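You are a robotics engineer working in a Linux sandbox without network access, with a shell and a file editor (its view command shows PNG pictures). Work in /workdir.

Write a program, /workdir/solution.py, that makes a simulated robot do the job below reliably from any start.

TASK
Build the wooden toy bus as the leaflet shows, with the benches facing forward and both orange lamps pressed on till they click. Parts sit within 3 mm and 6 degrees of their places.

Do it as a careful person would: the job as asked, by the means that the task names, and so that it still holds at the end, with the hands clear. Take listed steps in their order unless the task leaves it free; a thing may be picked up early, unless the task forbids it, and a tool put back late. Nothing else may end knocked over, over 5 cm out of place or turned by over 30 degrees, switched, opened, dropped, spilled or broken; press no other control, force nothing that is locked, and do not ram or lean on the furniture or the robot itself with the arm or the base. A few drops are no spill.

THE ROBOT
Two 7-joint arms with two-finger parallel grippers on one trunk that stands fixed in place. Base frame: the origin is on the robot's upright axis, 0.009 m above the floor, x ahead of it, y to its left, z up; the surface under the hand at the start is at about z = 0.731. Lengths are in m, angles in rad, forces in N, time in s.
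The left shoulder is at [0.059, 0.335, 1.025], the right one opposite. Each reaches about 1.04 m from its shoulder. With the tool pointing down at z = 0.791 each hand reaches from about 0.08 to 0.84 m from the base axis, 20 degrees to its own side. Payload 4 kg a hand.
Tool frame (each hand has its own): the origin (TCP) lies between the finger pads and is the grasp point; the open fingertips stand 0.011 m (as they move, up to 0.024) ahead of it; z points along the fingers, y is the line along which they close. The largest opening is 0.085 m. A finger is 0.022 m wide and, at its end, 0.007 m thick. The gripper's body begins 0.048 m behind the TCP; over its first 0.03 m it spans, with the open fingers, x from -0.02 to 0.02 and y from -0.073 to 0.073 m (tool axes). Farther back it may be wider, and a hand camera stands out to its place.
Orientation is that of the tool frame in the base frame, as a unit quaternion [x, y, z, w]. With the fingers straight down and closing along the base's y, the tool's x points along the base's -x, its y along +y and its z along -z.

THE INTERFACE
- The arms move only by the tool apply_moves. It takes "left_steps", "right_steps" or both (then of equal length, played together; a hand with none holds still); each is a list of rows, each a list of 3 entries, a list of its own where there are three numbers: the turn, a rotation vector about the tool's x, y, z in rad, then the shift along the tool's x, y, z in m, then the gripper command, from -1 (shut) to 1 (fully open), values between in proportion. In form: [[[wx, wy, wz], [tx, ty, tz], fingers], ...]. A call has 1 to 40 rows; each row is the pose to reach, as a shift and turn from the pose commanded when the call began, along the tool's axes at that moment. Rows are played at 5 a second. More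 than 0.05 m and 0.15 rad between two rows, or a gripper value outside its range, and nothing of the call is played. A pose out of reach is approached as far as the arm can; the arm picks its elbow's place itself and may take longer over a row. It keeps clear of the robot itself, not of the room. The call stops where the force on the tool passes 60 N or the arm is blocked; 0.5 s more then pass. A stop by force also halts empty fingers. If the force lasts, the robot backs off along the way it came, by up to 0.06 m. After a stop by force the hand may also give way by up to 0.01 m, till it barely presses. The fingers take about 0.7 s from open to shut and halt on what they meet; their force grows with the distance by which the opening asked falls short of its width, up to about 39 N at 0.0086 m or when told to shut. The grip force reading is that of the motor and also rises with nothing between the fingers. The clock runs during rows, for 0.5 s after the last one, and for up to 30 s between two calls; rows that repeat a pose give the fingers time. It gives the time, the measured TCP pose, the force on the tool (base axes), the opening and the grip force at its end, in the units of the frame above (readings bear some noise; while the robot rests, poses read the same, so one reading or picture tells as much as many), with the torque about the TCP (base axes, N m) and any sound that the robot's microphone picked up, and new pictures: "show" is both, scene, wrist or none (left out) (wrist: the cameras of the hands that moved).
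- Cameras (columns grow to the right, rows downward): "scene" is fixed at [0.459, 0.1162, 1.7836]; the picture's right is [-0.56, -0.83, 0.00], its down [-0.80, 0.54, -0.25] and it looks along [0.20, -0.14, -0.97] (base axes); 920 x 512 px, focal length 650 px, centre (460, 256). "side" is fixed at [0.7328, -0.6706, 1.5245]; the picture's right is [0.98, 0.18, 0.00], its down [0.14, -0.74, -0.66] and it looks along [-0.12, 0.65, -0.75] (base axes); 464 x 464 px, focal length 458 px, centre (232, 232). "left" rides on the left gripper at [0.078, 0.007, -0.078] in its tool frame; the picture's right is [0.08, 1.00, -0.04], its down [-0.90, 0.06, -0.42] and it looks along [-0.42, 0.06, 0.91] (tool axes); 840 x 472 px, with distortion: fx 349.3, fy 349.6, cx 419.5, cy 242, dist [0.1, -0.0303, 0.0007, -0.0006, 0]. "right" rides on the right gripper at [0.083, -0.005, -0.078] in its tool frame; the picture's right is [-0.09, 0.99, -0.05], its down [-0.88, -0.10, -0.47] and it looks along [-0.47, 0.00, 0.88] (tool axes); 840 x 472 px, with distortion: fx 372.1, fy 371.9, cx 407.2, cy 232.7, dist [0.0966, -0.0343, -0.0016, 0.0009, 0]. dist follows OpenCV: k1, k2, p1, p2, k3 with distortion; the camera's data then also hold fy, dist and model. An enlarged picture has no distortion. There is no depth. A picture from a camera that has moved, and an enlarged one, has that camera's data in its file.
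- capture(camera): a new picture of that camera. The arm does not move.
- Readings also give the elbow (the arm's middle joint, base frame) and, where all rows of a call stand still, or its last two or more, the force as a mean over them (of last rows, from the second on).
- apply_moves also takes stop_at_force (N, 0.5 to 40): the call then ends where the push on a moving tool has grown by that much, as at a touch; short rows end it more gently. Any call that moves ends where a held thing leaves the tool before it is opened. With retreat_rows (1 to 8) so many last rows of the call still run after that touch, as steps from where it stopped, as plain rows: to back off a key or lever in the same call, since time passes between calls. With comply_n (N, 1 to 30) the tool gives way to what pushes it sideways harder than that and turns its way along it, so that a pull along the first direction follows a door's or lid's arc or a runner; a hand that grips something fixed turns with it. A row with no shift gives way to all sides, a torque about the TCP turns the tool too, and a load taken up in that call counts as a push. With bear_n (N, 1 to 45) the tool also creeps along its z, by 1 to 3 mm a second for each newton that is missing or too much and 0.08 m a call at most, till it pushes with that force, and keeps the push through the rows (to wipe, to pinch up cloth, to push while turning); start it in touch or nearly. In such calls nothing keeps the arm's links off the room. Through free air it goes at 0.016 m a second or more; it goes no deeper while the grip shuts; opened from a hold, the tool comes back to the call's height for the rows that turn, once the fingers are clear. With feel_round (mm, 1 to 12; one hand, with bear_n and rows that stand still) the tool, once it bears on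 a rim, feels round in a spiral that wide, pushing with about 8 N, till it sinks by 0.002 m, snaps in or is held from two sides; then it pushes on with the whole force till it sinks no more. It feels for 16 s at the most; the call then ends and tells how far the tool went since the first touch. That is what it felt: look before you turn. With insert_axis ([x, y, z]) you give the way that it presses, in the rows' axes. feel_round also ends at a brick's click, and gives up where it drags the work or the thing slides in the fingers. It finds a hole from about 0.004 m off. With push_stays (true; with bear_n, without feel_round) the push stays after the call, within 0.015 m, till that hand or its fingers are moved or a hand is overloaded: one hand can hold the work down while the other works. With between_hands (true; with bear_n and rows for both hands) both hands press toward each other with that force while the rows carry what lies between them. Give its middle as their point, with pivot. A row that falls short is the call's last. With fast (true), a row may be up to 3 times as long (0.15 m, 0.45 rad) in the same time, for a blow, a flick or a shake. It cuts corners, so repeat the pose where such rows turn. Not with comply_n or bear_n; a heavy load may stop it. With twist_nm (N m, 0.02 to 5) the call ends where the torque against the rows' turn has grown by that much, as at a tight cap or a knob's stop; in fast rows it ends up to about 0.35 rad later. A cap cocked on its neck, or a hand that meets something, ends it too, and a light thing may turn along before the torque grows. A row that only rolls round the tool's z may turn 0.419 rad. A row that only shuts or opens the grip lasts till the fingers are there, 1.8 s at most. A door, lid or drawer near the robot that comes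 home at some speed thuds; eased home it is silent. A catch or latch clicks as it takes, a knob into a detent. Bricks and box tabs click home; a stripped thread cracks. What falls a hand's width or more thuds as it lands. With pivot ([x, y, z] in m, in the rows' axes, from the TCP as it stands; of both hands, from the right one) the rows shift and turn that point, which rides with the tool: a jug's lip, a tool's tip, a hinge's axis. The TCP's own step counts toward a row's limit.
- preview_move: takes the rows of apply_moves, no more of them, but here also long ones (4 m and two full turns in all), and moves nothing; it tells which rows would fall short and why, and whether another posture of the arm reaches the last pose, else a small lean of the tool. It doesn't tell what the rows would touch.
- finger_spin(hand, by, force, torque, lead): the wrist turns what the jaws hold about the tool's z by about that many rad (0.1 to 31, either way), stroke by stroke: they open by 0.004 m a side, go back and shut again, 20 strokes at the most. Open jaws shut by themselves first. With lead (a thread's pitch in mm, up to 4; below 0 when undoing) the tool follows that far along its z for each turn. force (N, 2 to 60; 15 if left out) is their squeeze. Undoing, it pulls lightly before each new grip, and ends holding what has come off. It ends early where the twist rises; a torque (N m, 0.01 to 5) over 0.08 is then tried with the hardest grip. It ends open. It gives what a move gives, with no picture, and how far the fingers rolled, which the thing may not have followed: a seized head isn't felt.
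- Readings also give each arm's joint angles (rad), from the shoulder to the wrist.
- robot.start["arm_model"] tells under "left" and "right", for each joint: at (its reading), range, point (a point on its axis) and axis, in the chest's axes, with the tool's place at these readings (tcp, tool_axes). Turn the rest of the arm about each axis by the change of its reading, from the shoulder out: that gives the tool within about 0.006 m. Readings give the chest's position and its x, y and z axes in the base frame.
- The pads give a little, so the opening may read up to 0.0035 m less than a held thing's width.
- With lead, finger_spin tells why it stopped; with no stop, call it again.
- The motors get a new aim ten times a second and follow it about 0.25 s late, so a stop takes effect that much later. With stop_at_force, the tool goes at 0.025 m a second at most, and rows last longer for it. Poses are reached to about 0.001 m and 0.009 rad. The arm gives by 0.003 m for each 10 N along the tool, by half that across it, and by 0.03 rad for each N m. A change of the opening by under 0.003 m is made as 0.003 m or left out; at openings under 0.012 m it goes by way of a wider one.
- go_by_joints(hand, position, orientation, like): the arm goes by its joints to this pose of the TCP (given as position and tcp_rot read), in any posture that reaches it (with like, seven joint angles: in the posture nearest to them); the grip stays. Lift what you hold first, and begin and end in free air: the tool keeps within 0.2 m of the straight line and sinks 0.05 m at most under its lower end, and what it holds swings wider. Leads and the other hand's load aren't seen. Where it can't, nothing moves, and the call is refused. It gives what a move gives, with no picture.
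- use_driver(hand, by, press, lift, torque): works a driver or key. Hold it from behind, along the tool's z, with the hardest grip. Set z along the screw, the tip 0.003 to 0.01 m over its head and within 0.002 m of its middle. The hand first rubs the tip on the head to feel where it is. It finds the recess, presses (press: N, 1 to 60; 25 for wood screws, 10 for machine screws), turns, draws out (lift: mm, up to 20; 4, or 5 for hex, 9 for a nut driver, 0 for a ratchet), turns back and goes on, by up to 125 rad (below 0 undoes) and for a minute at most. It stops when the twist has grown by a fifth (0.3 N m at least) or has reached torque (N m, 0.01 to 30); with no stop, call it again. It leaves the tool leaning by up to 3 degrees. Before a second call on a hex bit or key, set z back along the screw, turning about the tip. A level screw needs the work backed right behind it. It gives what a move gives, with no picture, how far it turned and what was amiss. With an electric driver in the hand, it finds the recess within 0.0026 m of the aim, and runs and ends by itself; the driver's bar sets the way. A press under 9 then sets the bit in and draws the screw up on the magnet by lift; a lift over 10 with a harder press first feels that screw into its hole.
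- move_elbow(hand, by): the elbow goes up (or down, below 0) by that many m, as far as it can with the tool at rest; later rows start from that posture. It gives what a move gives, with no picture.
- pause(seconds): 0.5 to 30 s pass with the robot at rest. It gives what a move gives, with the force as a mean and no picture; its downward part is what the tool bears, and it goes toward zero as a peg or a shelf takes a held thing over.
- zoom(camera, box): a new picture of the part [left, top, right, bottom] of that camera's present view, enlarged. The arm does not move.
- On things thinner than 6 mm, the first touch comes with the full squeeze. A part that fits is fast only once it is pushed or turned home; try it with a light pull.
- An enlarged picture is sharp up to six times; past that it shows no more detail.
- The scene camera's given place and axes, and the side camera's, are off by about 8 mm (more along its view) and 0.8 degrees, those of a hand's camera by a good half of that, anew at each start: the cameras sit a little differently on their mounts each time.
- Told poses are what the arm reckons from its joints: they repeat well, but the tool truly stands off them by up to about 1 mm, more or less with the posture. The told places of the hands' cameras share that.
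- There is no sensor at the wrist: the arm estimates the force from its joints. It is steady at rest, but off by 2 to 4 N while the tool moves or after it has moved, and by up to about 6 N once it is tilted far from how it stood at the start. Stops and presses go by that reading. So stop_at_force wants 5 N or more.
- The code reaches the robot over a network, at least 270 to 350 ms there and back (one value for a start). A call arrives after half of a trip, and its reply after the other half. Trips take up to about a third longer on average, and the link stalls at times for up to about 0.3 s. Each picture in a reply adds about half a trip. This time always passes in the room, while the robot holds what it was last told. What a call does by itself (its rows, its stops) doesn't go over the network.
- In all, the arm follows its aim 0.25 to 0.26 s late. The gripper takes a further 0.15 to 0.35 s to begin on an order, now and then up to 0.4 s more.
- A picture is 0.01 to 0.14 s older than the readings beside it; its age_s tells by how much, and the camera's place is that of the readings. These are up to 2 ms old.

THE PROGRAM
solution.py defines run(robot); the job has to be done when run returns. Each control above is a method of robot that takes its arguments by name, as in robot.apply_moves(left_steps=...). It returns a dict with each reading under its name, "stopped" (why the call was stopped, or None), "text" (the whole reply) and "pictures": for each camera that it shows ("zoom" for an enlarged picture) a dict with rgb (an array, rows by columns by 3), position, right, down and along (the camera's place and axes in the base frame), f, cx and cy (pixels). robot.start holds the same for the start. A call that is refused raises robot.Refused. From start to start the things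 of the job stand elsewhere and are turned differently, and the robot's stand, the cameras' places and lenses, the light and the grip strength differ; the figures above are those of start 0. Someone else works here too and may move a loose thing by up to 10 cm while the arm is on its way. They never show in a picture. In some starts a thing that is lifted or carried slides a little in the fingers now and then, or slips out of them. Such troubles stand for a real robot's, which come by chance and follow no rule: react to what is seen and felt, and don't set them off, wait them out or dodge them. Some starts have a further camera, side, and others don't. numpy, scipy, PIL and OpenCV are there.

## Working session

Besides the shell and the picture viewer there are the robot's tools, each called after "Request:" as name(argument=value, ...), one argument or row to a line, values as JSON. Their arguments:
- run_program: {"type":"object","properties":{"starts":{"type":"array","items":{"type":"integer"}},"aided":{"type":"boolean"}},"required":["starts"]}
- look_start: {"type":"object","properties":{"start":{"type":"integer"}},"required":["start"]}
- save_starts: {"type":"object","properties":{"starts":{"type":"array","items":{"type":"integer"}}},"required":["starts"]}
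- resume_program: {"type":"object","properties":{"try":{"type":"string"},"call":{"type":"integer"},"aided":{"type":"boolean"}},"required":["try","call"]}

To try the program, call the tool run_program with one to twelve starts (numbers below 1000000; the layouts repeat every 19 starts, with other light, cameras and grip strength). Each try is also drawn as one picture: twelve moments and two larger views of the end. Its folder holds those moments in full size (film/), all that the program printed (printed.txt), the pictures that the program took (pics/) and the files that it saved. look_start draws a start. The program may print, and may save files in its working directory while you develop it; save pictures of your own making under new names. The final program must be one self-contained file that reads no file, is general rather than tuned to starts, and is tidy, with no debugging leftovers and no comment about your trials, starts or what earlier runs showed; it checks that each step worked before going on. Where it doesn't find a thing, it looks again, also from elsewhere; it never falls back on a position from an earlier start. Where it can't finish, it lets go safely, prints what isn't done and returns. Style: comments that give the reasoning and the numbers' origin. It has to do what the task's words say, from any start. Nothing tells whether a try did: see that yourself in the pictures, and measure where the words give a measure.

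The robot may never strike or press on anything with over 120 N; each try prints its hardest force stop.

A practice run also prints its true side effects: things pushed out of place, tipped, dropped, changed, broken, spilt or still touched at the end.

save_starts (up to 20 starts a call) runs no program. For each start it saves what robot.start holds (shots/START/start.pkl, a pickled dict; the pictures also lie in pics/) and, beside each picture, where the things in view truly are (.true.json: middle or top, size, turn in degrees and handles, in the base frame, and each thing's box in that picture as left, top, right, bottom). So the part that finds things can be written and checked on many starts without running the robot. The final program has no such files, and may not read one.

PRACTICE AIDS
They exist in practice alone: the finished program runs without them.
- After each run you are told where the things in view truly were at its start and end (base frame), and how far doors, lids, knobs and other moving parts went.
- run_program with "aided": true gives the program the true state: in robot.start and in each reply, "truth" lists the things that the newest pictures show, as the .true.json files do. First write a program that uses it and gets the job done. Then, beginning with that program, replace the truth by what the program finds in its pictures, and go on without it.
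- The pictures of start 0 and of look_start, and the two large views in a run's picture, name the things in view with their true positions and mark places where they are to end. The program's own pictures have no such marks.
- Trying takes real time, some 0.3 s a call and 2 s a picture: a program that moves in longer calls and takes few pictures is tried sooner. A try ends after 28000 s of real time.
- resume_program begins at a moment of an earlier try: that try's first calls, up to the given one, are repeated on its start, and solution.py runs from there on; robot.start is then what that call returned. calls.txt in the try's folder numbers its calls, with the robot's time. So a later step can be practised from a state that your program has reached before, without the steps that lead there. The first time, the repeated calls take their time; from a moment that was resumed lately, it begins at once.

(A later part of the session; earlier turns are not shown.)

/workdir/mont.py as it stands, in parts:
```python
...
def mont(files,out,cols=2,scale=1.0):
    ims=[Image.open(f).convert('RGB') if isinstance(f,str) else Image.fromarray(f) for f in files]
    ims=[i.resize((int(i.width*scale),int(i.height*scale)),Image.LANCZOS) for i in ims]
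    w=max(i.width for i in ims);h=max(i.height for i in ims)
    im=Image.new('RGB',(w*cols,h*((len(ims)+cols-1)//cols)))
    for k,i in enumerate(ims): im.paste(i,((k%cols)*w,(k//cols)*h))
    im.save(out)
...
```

```bash
cd /workdir && cat src/25_models.py src/30_vision.py src/40_arm.py
```

```text
# ---------------------------------------------------------------------------
# The kit. Sizes are in mm, measured in enlarged pictures from several sides, for
# a kit whose chassis is 286 mm long; the kit at hand is scaled to what is seen.
# Each part is described as it sits on the bus: x forward, z up, and the origin
# in the face that it rests on.
# ---------------------------------------------------------------------------

def tenon(wide, root, end, colour="wood"):
    neck = end - np.sign(end - root) * 2.8
    return Block(colour, [oblong(8, wide, root), oblong(8, wide, neck), oblong(4.8, wide - 3.2, end)])


def arch(wide, shoulder, top):
    return [(wide / 2, 0), *((wide / 2 * np.cos(a), shoulder + (top - shoulder) * np.sin(a))
                             for a in np.linspace(0, np.pi, 13)), (-wide / 2, 0)]


def on_both_faces(outline, axis, apart, z):
    """A level outline, stood up on two opposite faces at the height z."""
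    upright = np.array(outline)[:, :2] + (0, z)
    return [(np.insert(upright, axis, way * apart / 2, axis=1), way * np.eye(3)[axis])
            for way in (1, -1)]


BENCH_PLACES = (-100, -60, -20, 20)  # Along the chassis, from the rear.
LAMP_PLACES = ((104, 38, 0), (104, -38, 0))
LUGGAGE_PLACES = (-63, -23, 17, 59)  # Along the roof, from the rear.
DECK_HEIGHT = 44 * MM


def chassis_shape():
    pegs = [(x, y) for x in BENCH_PLACES for y in (25, -25)]
    pegs += [(72, 0), (108, 0), *(place[:2] for place in LAMP_PLACES)]
    tyre = ((46, 49.5), (52, 52.3), (52, 62.5), (46, 65.3))
    wheels = [Block("black", [[(x + a, way * y, b - 18) for a, b, _ in circle(diameter, 0)]
                              for diameter, y in tyre]) for x in (-84, 92) for way in (1, -1)]
    return Shape([box("red", 286, 94, -20, 0, bevel=0.5), *wheels,
                  *(turned("wood", [(8, 0), (8, 7.8), (5.5, 10.2)], *at) for at in pegs)],
                 [(oblong(8.6, wide, 0, x), Z) for x, wide in ((-132, 60.5), (50, 50.5), (130, 30.5))])


def roof_shape():
    return Shape([box("yellow", 246, 100, 0, 8, bevel=0.5),
                  *(box("blue", 157, 8, 8, 24, y=y, bevel=1.5) for y in (46, -46)),
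                  *(Block("wood", [oblong(10, 10, 8, x), oblong(10, 10, 15.2, x), oblong(6.6, 6.6, 18.2, x)])
                    for x in LUGGAGE_PLACES)],
                 [(oblong(8.8, wide, 8, x), Z)
                  for x, wide in ((-110, 34.7), (-91, 40.7), (91, 40.7), (109, 30.5))])


def bench_shape(colour):
    return Shape([box(colour, 28, 86, 0, 18, x=-2, bevel=0.8), box(colour, 9, 86, 18, 46, x=-11.5, bevel=2)],
                 [*on_both_faces(circle(15.5, 0), 1, 86, 9), *((circle(8.6, 0, y=y), -Z) for y in (25, -25))])


def panel_shape(colour, foot, marks):
    return Shape([box(colour, 8, 86, 0, 80, bevel=0.8), tenon(foot, 0, -13), tenon(40, 80, 92)], marks)


CHASSIS = chassis_shape()
RACK = Shape([box("wood", 196, 96, 0, 20, bevel=0.5)])
SHAPES = {
    **{colour + " bench": bench_shape(colour) for colour in ("green", "red", "blue", "yellow")},
    "lamp": Shape([turned("orange", [(16, 0), (16, 18), (11, 22.6)])], [(circle(8.4, 0), -Z)], 1.2 * MM),
    "bonnet": Shape([prism("blue", arch(45.8, 22, 35.8), 0, -30.9, 30.9)],
                    [(circle(8.6, 0, x), -Z) for x in (18, -18)]),
    "grille": Shape([prism("silver", arch(46, 26, 40), 0, -4, 4), tenon(30, 0, -13)]),
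    "back panel": panel_shape("green", 60, on_both_faces(circle(66, 0), 0, 8, 40)),
    "windscreen": panel_shape("white", 50, [mark for y in (19.8, -19.8) for mark in
                                            on_both_faces(oblong(32, 30, 0, y), 0, 8, 56.5)]),
    "roof": roof_shape(),
    "drum": Shape([turned("red", [(32, 0), (32, 31)]), turned("white", [(33.2, 31), (33.2, 34.3)])],
                  [(circle(14.6, 0), -Z)]),
    "trunk": Shape([box("brown", 22, 48, 0, 34, bevel=1.8)], [(oblong(10.6, 10.6, 0), -Z)]),
    "bale": Shape([box("straw", 28, 44, 0, 22, bevel=2),
                   prism("straw", [(14, 22), (11.5, 31), (2, 39), (-2, 39), (-11.5, 31), (-14, 22)], 1, -22, 22)],
                  [(oblong(10.6, 10.6, 0), -Z)]),
    "churn": Shape([turned("silver", [(30, 0), (30, 28), (18, 36)]), turned("silver", [(18, 36), (18, 41)]),
                    turned("silver", [(22, 41), (22, 45)])], [(circle(14.6, 0), -Z)]),
    "ladder": Shape([box("orange", 8, 50, 0, 18, bevel=1), tenon(34, 0, -95, "orange")],
                    [mark for z in range(5) for mark in on_both_faces(oblong(22, 11, 0), 0, 8, -11.5 - 16 * z)]),
    "sign": Shape([box("red", 8, 80, 0, 26, bevel=1), tenon(30, 0, -8)]),
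}


def fingertip(opening):
    """How far the tips stand ahead of the TCP: each finger swings on a link of 57.5 mm."""
    return np.sqrt(0.0575 ** 2 - (opening / 2 - 0.0057) ** 2) - 0.033


@functools.cache
def hand_shape(opening_mm):
    """Fingers, body, camera and wrist in the tool frame, traced from pictures of the hand."""
    inner, tip = opening_mm / 2, fingertip(opening_mm * MM) / MM
    links = [(inner, tip - 37), (inner + 15, tip - 37), (inner + 33, tip - 45),
             (66 + opening_mm / 16, -61 - opening_mm / 3), (40, -100), (0, -80)]
    links = np.array(links)[ConvexHull(links).vertices]
    blocks = [box("black", 40, 50, -102, -48), box("black", 26, 36, -122, -83, x=-43),
              box("black", 44, 42, -130, -78, x=82), box("white", 44, 96, -170, -135, x=58),
              turned("white", [(76, -101), (94, -355)])]
    for way in (1, -1):
        blocks += [box("black", 22, 7.5, tip - 38, tip, y=way * (inner + 3.75)),
                   box("black", 15, 6.5, tip - 38, tip - 6, y=way * (inner + 10.75)),
                   prism("black", links * (way, 1), 0, -18, 18)]
    return Shape(blocks, spacing=8 * MM)


def hand(pose, opening):
    return Body(hand_shape(round(opening / MM)), pose)


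class View:
    def __init__(self, picture, mount):
        self.rgb = picture["rgb"]
        self.told = camera_pose(picture)
        self.pose = self.told @ mount
        self.focal = picture["f"]
        self.centre = np.array([picture["cx"], picture["cy"]]) - 0.5
        self.size = np.array(self.rgb.shape[1::-1])
        self.lab = cv2.cvtColor(self.rgb.astype(np.float32) / 255, cv2.COLOR_RGB2Lab)
        self.cache = {}
        self.hands = []

    @property
    def eye(self):
        return self.pose[:3, 3]

    def project(self, points):
        seen = (points - self.eye) @ self.pose[:3, :3]
        return self.centre + self.focal * seen[..., :2] / np.maximum(seen[..., 2:], 1e-3)

    def rays(self, pixels):
        flat = (pixels - self.centre) / self.focal
        return unit(np.insert(flat, 2, 1, axis=-1) @ self.pose[:3, :3].T)

    def on_level(self, pixels, z):
        rays = self.rays(pixels)
        return self.eye + rays * (z - self.eye[2]) / np.minimum(rays[..., 2:], -1e-3)

    def shows(self, points, border=3):
        pixels = self.project(points)
        return ((pixels >= border) & (pixels < self.size - border)).all(axis=-1)

    def sample(self, image, points):
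        pixels = self.project(points).astype(np.float32)
        if not pixels.size:
            return np.zeros(pixels.shape[:-1] + image.shape[2:])
        values = cv2.remap(image, pixels.reshape(len(pixels), -1, 2), None, cv2.INTER_LINEAR,
                           borderMode=cv2.BORDER_REPLICATE)
        return values.reshape(pixels.shape[:-1] + image.shape[2:])

    def blurred(self, pixels):
        level = int(np.clip(round(np.log2(pixels)), 0, 3))
        if level not in self.cache:
            self.cache[level] = cv2.GaussianBlur(self.lab, (0, 0), 0.7 * 2 ** level)
        return self.cache[level]

    def edge_offsets(self, body, others, reach):
        index, points, across, bold = body.edges_from(self.eye, [*others, *self.hands])
        inside = self.shows(points)
        index, points, across, bold = index[inside], points[inside], across[inside], bold[inside]
        pixel = length(body.middle - self.eye) / self.focal
        step = max(0.7 * pixel, reach / 8)
        count = max(3, round(reach / step))
        offsets = step * np.arange(-count - 2, count + 3)
        lines = points[:, None] + offsets[:, None] * across[:, None]
        profile = self.sample(self.blurred(step / pixel), lines)
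        contrast = length(profile[:, 2:] - profile[:, :-2])
        before, here, after = contrast[:, :-2], contrast[:, 1:-1], contrast[:, 2:]
        offsets = offsets[2:-2] + step * 0.5 * (after - before) / np.maximum(2 * here - before - after, 1e-6)
        strength = ((here > before) & (here >= after) & (here > 2.5)) * here / (here + 10)
        best = np.arange(len(points)), np.argmax(strength * np.exp(-(offsets / (count * step)) ** 2), axis=1)
        return index, points, across, bold, offsets[best] * (strength[best] > 0), strength[best], pixel
# ---------------------------------------------------------------------------
# The arms
# ---------------------------------------------------------------------------

WIDEST = 0.085


class Arm:
    """One arm: its kinematics, its latest readings and its moves."""

    def __init__(self, robot, side):
        self.robot, self.side = robot, side
        start = robot.start
        model = start["arm_model"][side]
        chest = frame(np.array(start["chest axes"]).T, start["chest position"])
        self.reference = np.array(model["at"])
        self.limits = np.array(model["range"])
        self.limits[3, 0] = 0.2  # A straighter elbow adds under 4 mm of reach, and jerks.
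        self.points = apply(chest, np.array(model["point"]))
        self.axes = unit(np.array(model["axis"]) @ chest[:3, :3].T)
        self.tool = chest @ frame(np.array(model["tool_axes"]).T, model["tcp"])
        self.shoulder = self.points[1]
        self.wrist = apply(inverse(self.tool), self.points[5])
        self.opening = WIDEST
        self.read(start)
        self.aim = self.pose

    def read(self, reply):
        side = self.side
        self.reply = reply
        self.pose = frame(Rotation.from_quat(reply[side + "_tcp_rot"]).as_matrix(),
                          reply[side + "_position"])
        self.joints = np.array(reply[side + "_joint angles"])
        self.width = reply[side + "_grip_width"]
        self.force = np.array(reply[side + "_ft_force"])

    def forward(self, joints):
        """The tool's pose, and a point and the direction of each joint's axis."""
        spin, shift, points, axes = np.eye(3), np.zeros(3), [], []
        for point, axis, angle in zip(self.points, self.axes, joints - self.reference):
            points.append(spin @ point + shift)
            axes.append(spin @ axis)
            spin = spin @ rotation(axis * angle)
            shift = points[-1] - spin @ point
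        return frame(spin, shift) @ self.tool, np.array(points), np.array(axes)

    def slack(self, joints):
        return min((joints - self.limits[:, 0]).min(), (self.limits[:, 1] - joints).min())

    def stretch(self, pose):
        return length(apply(pose, self.wrist) - self.shoulder)

    def postures(self, pose):
        """Joint angles with the elbow up that reach the pose, the roomiest first."""
        upright, _, axes = self.forward(np.zeros(7))
        signs = np.sign(axes.sum(axis=1))  # Upright, the axes lie along z, y, z, y, z, y, z.
        wrist = apply(pose, self.wrist)
        bearing = np.arctan2(*(wrist - self.shoulder)[1::-1])
        found = []
        for swivel in (0, -0.5, 0.5, -1, 1):
            joints = np.array([signs[0] * bearing, 0.7, swivel, 1.3, 0, 0, 0])
            free = [0, 1, 3]
            for _ in range(9):
                tool, points, axes = self.forward(joints)
                miss = wrist - apply(tool, self.wrist)
                if length(miss) < 0.5 * MM:
                    break
                rates = np.cross(axes[free], points[5] - points[free]).T
                joints[free] += np.clip(np.linalg.lstsq(rates, miss, rcond=1e-3)[0], -0.6, 0.6)
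            else:
                continue
            spin = upright[:3, :3] @ tool[:3, :3].T @ pose[:3, :3] @ upright[:3, :3].T
            for way in (1, -1):
                roll = np.arctan2(way * spin[1, 2], way * spin[0, 2])
                bend = way * np.arccos(np.clip(spin[2, 2], -1, 1))
                last = heading(rotation(-bend * Y) @ rotation(-roll * Z) @ spin)
                found.append(np.concatenate([joints[:4], signs[4:] * (roll, bend, last)]))
        found = [joints for joints in found if self.slack(joints) > 0.1]
        return sorted(found, key=lambda q: 0.2 * abs(q[2]) + 0.1 * abs(q[4])
                      - min(self.slack(q), 0.6))

    def rehearse(self, joints, path):
        """The postures along a path, or None where it runs into a joint's end.

        Rows move the joints as little as they can, which the pseudo-inverse reproduces.
        """
        postures = []
        for pose in path:
            before = joints
            for _ in range(2):
                tool, points, axes = self.forward(joints)
                rates = np.vstack([np.cross(axes, tool[:3, 3] - points).T, axes.T])
                joints = joints + rates.T @ np.linalg.solve(
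                    rates @ rates.T + 1e-5 * np.eye(6), twist_between(tool, pose))
            if self.slack(joints) < 0.06 or np.abs(joints - before).max() > 0.6:
                return None
            postures.append(joints)
        return postures

    def play(self, path, opening=None, **options):
        """Go through the poses; False where the robot stopped or fell short."""
        if opening is not None:
            self.opening = float(np.clip(opening, 0, WIDEST))
        fingers = 2 * self.opening / WIDEST - 1
        for first in range(0, len(path), 40):
            poses = path[first:first + 40]
            steps = [inverse(self.aim) @ pose for pose in poses]
            rows = [[rotation_vector(step).tolist(), step[:3, 3].tolist(), fingers]
                    for step in steps]
            self.read(self.robot.apply_moves(**{self.side + "_steps": rows}, **options))
            # Rows count from the commanded pose, which a stop or a press moves to the tool.
            done = not self.reply["stopped"] and "out of reach" not in self.reply["text"]
            self.aim = poses[-1] if done and "bear_n" not in options else self.pose
            if not done:
                return False
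        return True

    def move(self, pose, step=0.04, **options):
        return self.play(straight(self.aim, pose, step), **options)

    def set_opening(self, opening):
        """The fingers begin up to 0.75 s late, so the pose is held for five rows."""
        self.play([self.aim] * 5, opening)

    def swing(self, pose, joints):
        self.read(self.robot.go_by_joints(
            hand=self.side, position=pose[:3, 3].tolist(), like=joints.tolist(),
            orientation=Rotation.from_matrix(pose[:3, :3]).as_quat().tolist()))
        self.aim = self.pose if self.reply["stopped"] else pose
        return not self.reply["stopped"]
```

```bash
cd /workdir && cat dev/lib.py dev/meas.py dev/p4.py mont.py tr.py
```

```text
import os
os.environ["OPENBLAS_NUM_THREADS"]="1"
import glob,pickle,sys,os
sys.path.insert(0,'/workdir')
for f in sorted(glob.glob('/workdir/src/*.py')): exec(compile(open(f).read(),f,'exec'))
from tr import truth
from mont import mont
np.set_printoptions(precision=2,suppress=True,linewidth=200)
def rectify(v,pose,xr,yr,ppm=4,ax=(0,1),grid=10):
    xs=np.arange(xr[0],xr[1],1/ppm);ys=np.arange(yr[1],yr[0],-1/ppm)
    P=np.zeros((len(ys),len(xs),3));P[...,ax[0]]=xs*MM;P[...,ax[1]]=ys[:,None]*MM
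    im=v.sample(v.rgb,apply(pose,P)).copy();o=im.copy()
    if grid:
        for x in range(-400,400,grid):
            u=int(round((x-xr[0])*ppm));cv2.line(o,(u,0),(u,len(ys)),(255,255,255) if x else (0,255,255),1)
            w=int(round((yr[1]-x)*ppm));cv2.line(o,(0,w),(len(xs),w),(255,255,255) if x else (0,255,255),1)
        im=cv2.addWeighted(im,.7,o,.3,0)
        for x in range(-400,400,2*grid):
            cv2.putText(im,str(x),(int((x-xr[0])*ppm)-8,10),0,.35,(255,255,0));cv2.putText(im,str(x),(0,int((yr[1]-x)*ppm)+3),0,.35,(255,255,0))
    return im
def overlay(v,bodies,others=(),im=None):
    im=v.rgb.copy() if im is None else im
    for b in bodies:
        i,p,a,bold=b.edges_from(v.eye,[o for o in [*others,*bodies,*v.hands] if o is not b])
        for u,bo in zip(v.project(p),bold):
            if abs(u).max()<5000: cv2.circle(im,(int(u[0]*8),int(u[1]*8)),7,(0,255,255) if bo else (255,0,255),-1,cv2.LINE_AA,3)
    return im
def tool(r,side): return frame(Rotation.from_quat(r[side+'_tcp_rot']).as_matrix(),r[side+'_position'])
from lib import *
def shape_fit(build,p,free,views,pose,scale,mounts,fit_mount=False,fit_scale=False,reaches=(6,4,3,2,1.5,1,1,.7,.7),others=lambda v:[],slackv=0.3,fixrot=()):
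    # views carry .side and optional .rel (tool pose for held things)
    p=dict(p);nv=len(views);dv=np.zeros((nv,6));sides=['left','right']
    for it,reach in enumerate(reaches):
        sh=build(**p);fr=free if it>=3 else [];D=[]
        for k in fr:
            l2=build(**{**p,k:p[k]+0.02}).lines[sh.line];l1=sh.lines[sh.line]
            t=(length(sh.edges[0]-l1[:,0])/length(l1[:,1]-l1[:,0]))[:,None]
            D.append((l2[:,0]*(1-t)+l2[:,1]*t-sh.edges[0])/0.02/MM)
        n=19+len(fr)+6*nv;rows=[];rs=[];ws=[];per=[]
        for j,v in enumerate(views):
            v.pose=nudged(v.told@mounts[v.side],dv[j]);rel=getattr(v,'rel',np.eye(4))
            b=Body(sh,rel@pose,scale);i,P,A,bold,r,w,px=v.edge_offsets(b,others(v),reach*MM)
            J=np.zeros((len(i),n));o=P-b.pose[:3,3];J[:,:3]=A@rel[:3,:3];J[:,3:6]=np.cross(o,A)@rel[:3,:3]
            if fit_scale: J[:,6]=(o*A).sum(1)
            C=-np.hstack([A,np.cross(P-v.eye,A)])
            if fit_mount: k=7+6*sides.index(v.side);J[:,k:k+3]=C[:,:3]@v.pose[:3,:3];J[:,k+3:k+6]=C[:,3:]@v.pose[:3,:3]
            for k,d in enumerate(D): J[:,19+k]=((scale*d[i]@b.pose[:3,:3].T)*A).sum(1)
            k=19+len(fr)+6*j;J[:,k:k+6]=C
            rows.append(J);rs.append(r);ws.append(w*np.where(bold,1,.3));per.append(np.median(np.abs(r[w>0]))*1e3 if (w>0).any() else -1)
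        J=np.vstack(rows);r=np.concatenate(rs);w=np.concatenate(ws);x=np.zeros(n)
        sig=np.r_[[.02]*3,[.1]*3,.05,([.01]*3+[.02]*3)*2,[.002]*len(fr),([slackv*MM]*3+[slackv*0.003]*3)*nv];x0=np.r_[np.zeros(n-6*nv),dv.ravel()]
        for k in fixrot: sig[k]=1e-7
        for _ in range(8):
            W=w/(1+((r-J@x)/(reach*MM/4))**2)/(0.5*MM)**2
            H=J.T@(J*W[:,None])+np.diag(sig**-2.);x=np.linalg.solve(H,J.T@(W*r)-x0/sig**2)
        pose=nudged(pose,x[:6]);scale*=1+x[6];dv+=x[n-6*nv:].reshape(nv,6)
        for k,s in enumerate(sides): mounts[s]=mounts[s]@turn(x[10+6*k:13+6*k],x[7+6*k:10+6*k])
        for k,key in enumerate(fr): p[key]+=x[19+k]/MM
    sd=np.sqrt(np.diag(np.linalg.inv(H)))[19:]/MM
    print(build.__name__,'res',np.array(per),'scale',round(scale,4),'pos',pose[:3,3]*1e3,'rot',np.degrees(rotation_vector(pose)))
    print('  ',' '.join(f'{k}={p[k]:.2f}'+('?' if s>.3 else '') for k,s in zip(free,sd)))
    for j,v in enumerate(views): v.pose=nudged(v.told@mounts[v.side],dv[j])
    return p,pose,scale,dv
def V(s):
    v=View(s[2],np.eye(4));v.side=s[1];v.reply=s[3];return v
S5=pickle.load(open('runs/005_start9/shots.pkl','rb'));S4=pickle.load(open('runs/004_start9/shots.pkl','rb'));T=truth(9)
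def tpose(n,z=None,dy=0): t=T[n];return turn(np.radians(t['yaw']+dy)*Z,[*t['centre'][:2],t['foot_top_z'][0] if z is None else z])
import pickle
def down(p,yaw=0,pitch=0): return frame(rotation(yaw*Z)@rotation(-pitch*Y)@np.diag([-1.,1,-1]),p)
def run(robot):
    T={t['name']:t for t in robot.start['truth']}
    L,R=Arm(robot,'left'),Arm(robot,'right')
    for a in (L,R): a.pic=robot.start['pictures'][a.side];a.mount=inverse(a.pose)@camera_pose(a.pic)
    shots=[]
    def zoom(a,P,half,tag):
        c=apply(inverse(a.pose@a.mount),np.array(P));f=a.pic['f'];u=c[:2]/c[2]*f+[a.pic['cx'],a.pic['cy']];h=min(236,half*f/c[2]);w=h*840/472
        u=np.clip(u,[w,h],[840-w,472-h]);box=[int(u[0]-w),int(u[1]-h),int(u[0]+w),int(u[1]+h)]
        z=robot.zoom(camera=a.side,box=box)['pictures']['zoom']
        shots.append((tag,a.side,z,{k:v for k,v in a.reply.items() if k!='pictures'}));return z
    def look(a,P,dist,yaw,lean,half,tag):
        b=np.arctan2(*(P-a.shoulder)[1::-1]);Q=frame(rotation(b*Z)@rotation(-lean*Y))@down([0,0,0],yaw)
        pose=shifted(Q,P-apply(Q,np.array([0.08,0,-0.078])+np.array([-0.3,0,0.95])*dist));q=a.postures(pose)
        try:
            if q and a.swing(pose,q[0]): return zoom(a,P,half,tag)
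        except robot.Refused: print('refused')
        print('no',a.side,yaw)
    P={L:down([0.25,0.6,1.02],3.0),R:down([0.25,-0.6,1.02],1.5)}
    park=lambda a:a.swing(P[a],a.postures(P[a])[0])
    park(L);park(R)
    shots.append(('scene','scene',robot.capture(camera='scene')['pictures']['scene'],None))
    for x in (0,400):
        for y in (0,223): shots.append(('tile','scene',robot.zoom(camera='scene',box=[x,y,x+520,y+289])['pictures']['zoom'],None))
    c=np.array(T['toy bus chassis']['centre'])
    for a in (L,R):
        for dist,yaw,lean in [(0.38,1.5,0.3),(0.24,3.1,0.15),(0.32,4.6,0.7)]: look(a,c,dist,yaw,lean,0.15,'chassis')
        if a is L: park(L)
    look(R,c+[0.45,0,0.09],0.55,0.3,0.6,0.24,'leaflet')
    pickle.dump((shots,T),open('shots.pkl','wb'))
import sys
from PIL import Image
def mont(files,out,cols=2,scale=1.0):
    ims=[Image.open(f).convert('RGB') if isinstance(f,str) else Image.fromarray(f) for f in files]
    ims=[i.resize((int(i.width*scale),int(i.height*scale)),Image.LANCZOS) for i in ims]
    w=max(i.width for i in ims);h=max(i.height for i in ims)
    im=Image.new('RGB',(w*cols,h*((len(ims)+cols-1)//cols)))
    for k,i in enumerate(ims): im.paste(i,((k%cols)*w,(k//cols)*h))
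    im.save(out)
if __name__=='__main__':
    mont(sys.argv[4:],sys.argv[1],int(sys.argv[2]),float(sys.argv[3]))
import json,glob,sys
def truth(s):
    d={}
    for f in glob.glob(f'/workdir/shots/{s}/pics/*.true.json'):
        for t in json.load(open(f))['things']: d[t['name']]=t
    return d
if __name__=='__main__':
    T={s:truth(s) for s in range(20)}
    names=sorted({n for d in T.values() for n in d})
    for n in names:
        print(n)
        for s in range(20):
            t=T[s].get(n)
            if t and (n in ('toy bus chassis','yellow toy roof','green back panel') or s<3): print('  ',s,t['centre'],t['size'],t['yaw'],t['tilt'],t['foot_top_z'],{k:v for k,v in t.items() if k not in('name','centre','size','yaw','tilt','foot_top_z','box')})
```

```bash
cd /workdir && cat > dev/v1.py <<'E'
from lib import *
ims=[]
for s in range(95,105):
    sh,T=pickle.load(open(f'runs/006_start{s}/shots.pkl','rb'))
    print(s,[(t[0],t[1]) for t in sh][5:])
    ims+=[t[2]['rgb'] for t in sh if t[0]=='leaflet']
mont(ims[:6],'pics/lf1.png',2,1.0);mont(ims[6:],'pics/lf2.png',2,1.0)
E
PYTHONPATH=dev python3 dev/v1.py
```

```text
Traceback (most recent call last):
  File "/workdir/dev/v1.py", line 1, in <module>
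    from lib import *
  File "/workdir/dev/lib.py", line 5, in <module>
    for f in sorted(glob.glob('/workdir/src/*.py')): exec(compile(open(f).read(),f,'exec'))
                                                     ~~~~^^^^^^^^^^^^^^^^^^^^^^^^^^^^^^^^^^
  File "/workdir/src/10_geometry.py", line 4, in <module>
    import cv2
ModuleNotFoundError: No module named 'cv2'
```

View /workdir/pics/lf1.png

```text
The path /workdir/pics/lf1.png does not exist. Please provide a valid path.
```

View /workdir/pics/lf2.png

```text
The path /workdir/pics/lf2.png does not exist. Please provide a valid path.
```

```bash
cd /workdir && echo $PYTHONPATH; python3 dev/v1.py
```

```text
95 [('chassis', 'left'), ('chassis', 'left'), ('chassis', 'left'), ('chassis', 'right'), ('chassis', 'right'), ('chassis', 'right'), ('leaflet', 'right')]
96 [('chassis', 'left'), ('chassis', 'left'), ('chassis', 'left'), ('chassis', 'right'), ('chassis', 'right'), ('chassis', 'right'), ('leaflet', 'right')]
97 [('chassis', 'left'), ('chassis', 'left'), ('chassis', 'left'), ('chassis', 'right'), ('chassis', 'right'), ('chassis', 'right'), ('leaflet', 'right')]
98 [('chassis', 'left'), ('chassis', 'left'), ('chassis', 'left'), ('chassis', 'right'), ('chassis', 'right'), ('leaflet', 'right')]
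99 [('chassis', 'left'), ('chassis', 'left'), ('chassis', 'left'), ('chassis', 'right'), ('chassis', 'right'), ('chassis', 'right'), ('leaflet', 'right')]
100 [('chassis', 'left'), ('chassis', 'left'), ('chassis', 'left'), ('chassis', 'right'), ('chassis', 'right'), ('leaflet', 'right')]
101 [('chassis', 'left'), ('chassis', 'left'), ('chassis', 'left'), ('chassis', 'right'), ('chassis', 'right'), ('leaflet', 'right')]
102 [('chassis', 'left'), ('chassis', 'left'), ('chassis', 'left'), ('chassis', 'right'), ('chassis', 'right'), ('chassis', 'right'), ('leaflet', 'right')]
103 [('chassis', 'left'), ('chassis', 'left'), ('chassis', 'left'), ('chassis', 'right'), ('chassis', 'right'), ('chassis', 'right'), ('leaflet', 'right')]
104 [('chassis', 'left'), ('chassis', 'left'), ('chassis', 'right'), ('chassis', 'right'), ('chassis', 'right'), ('leaflet', 'right')]
```

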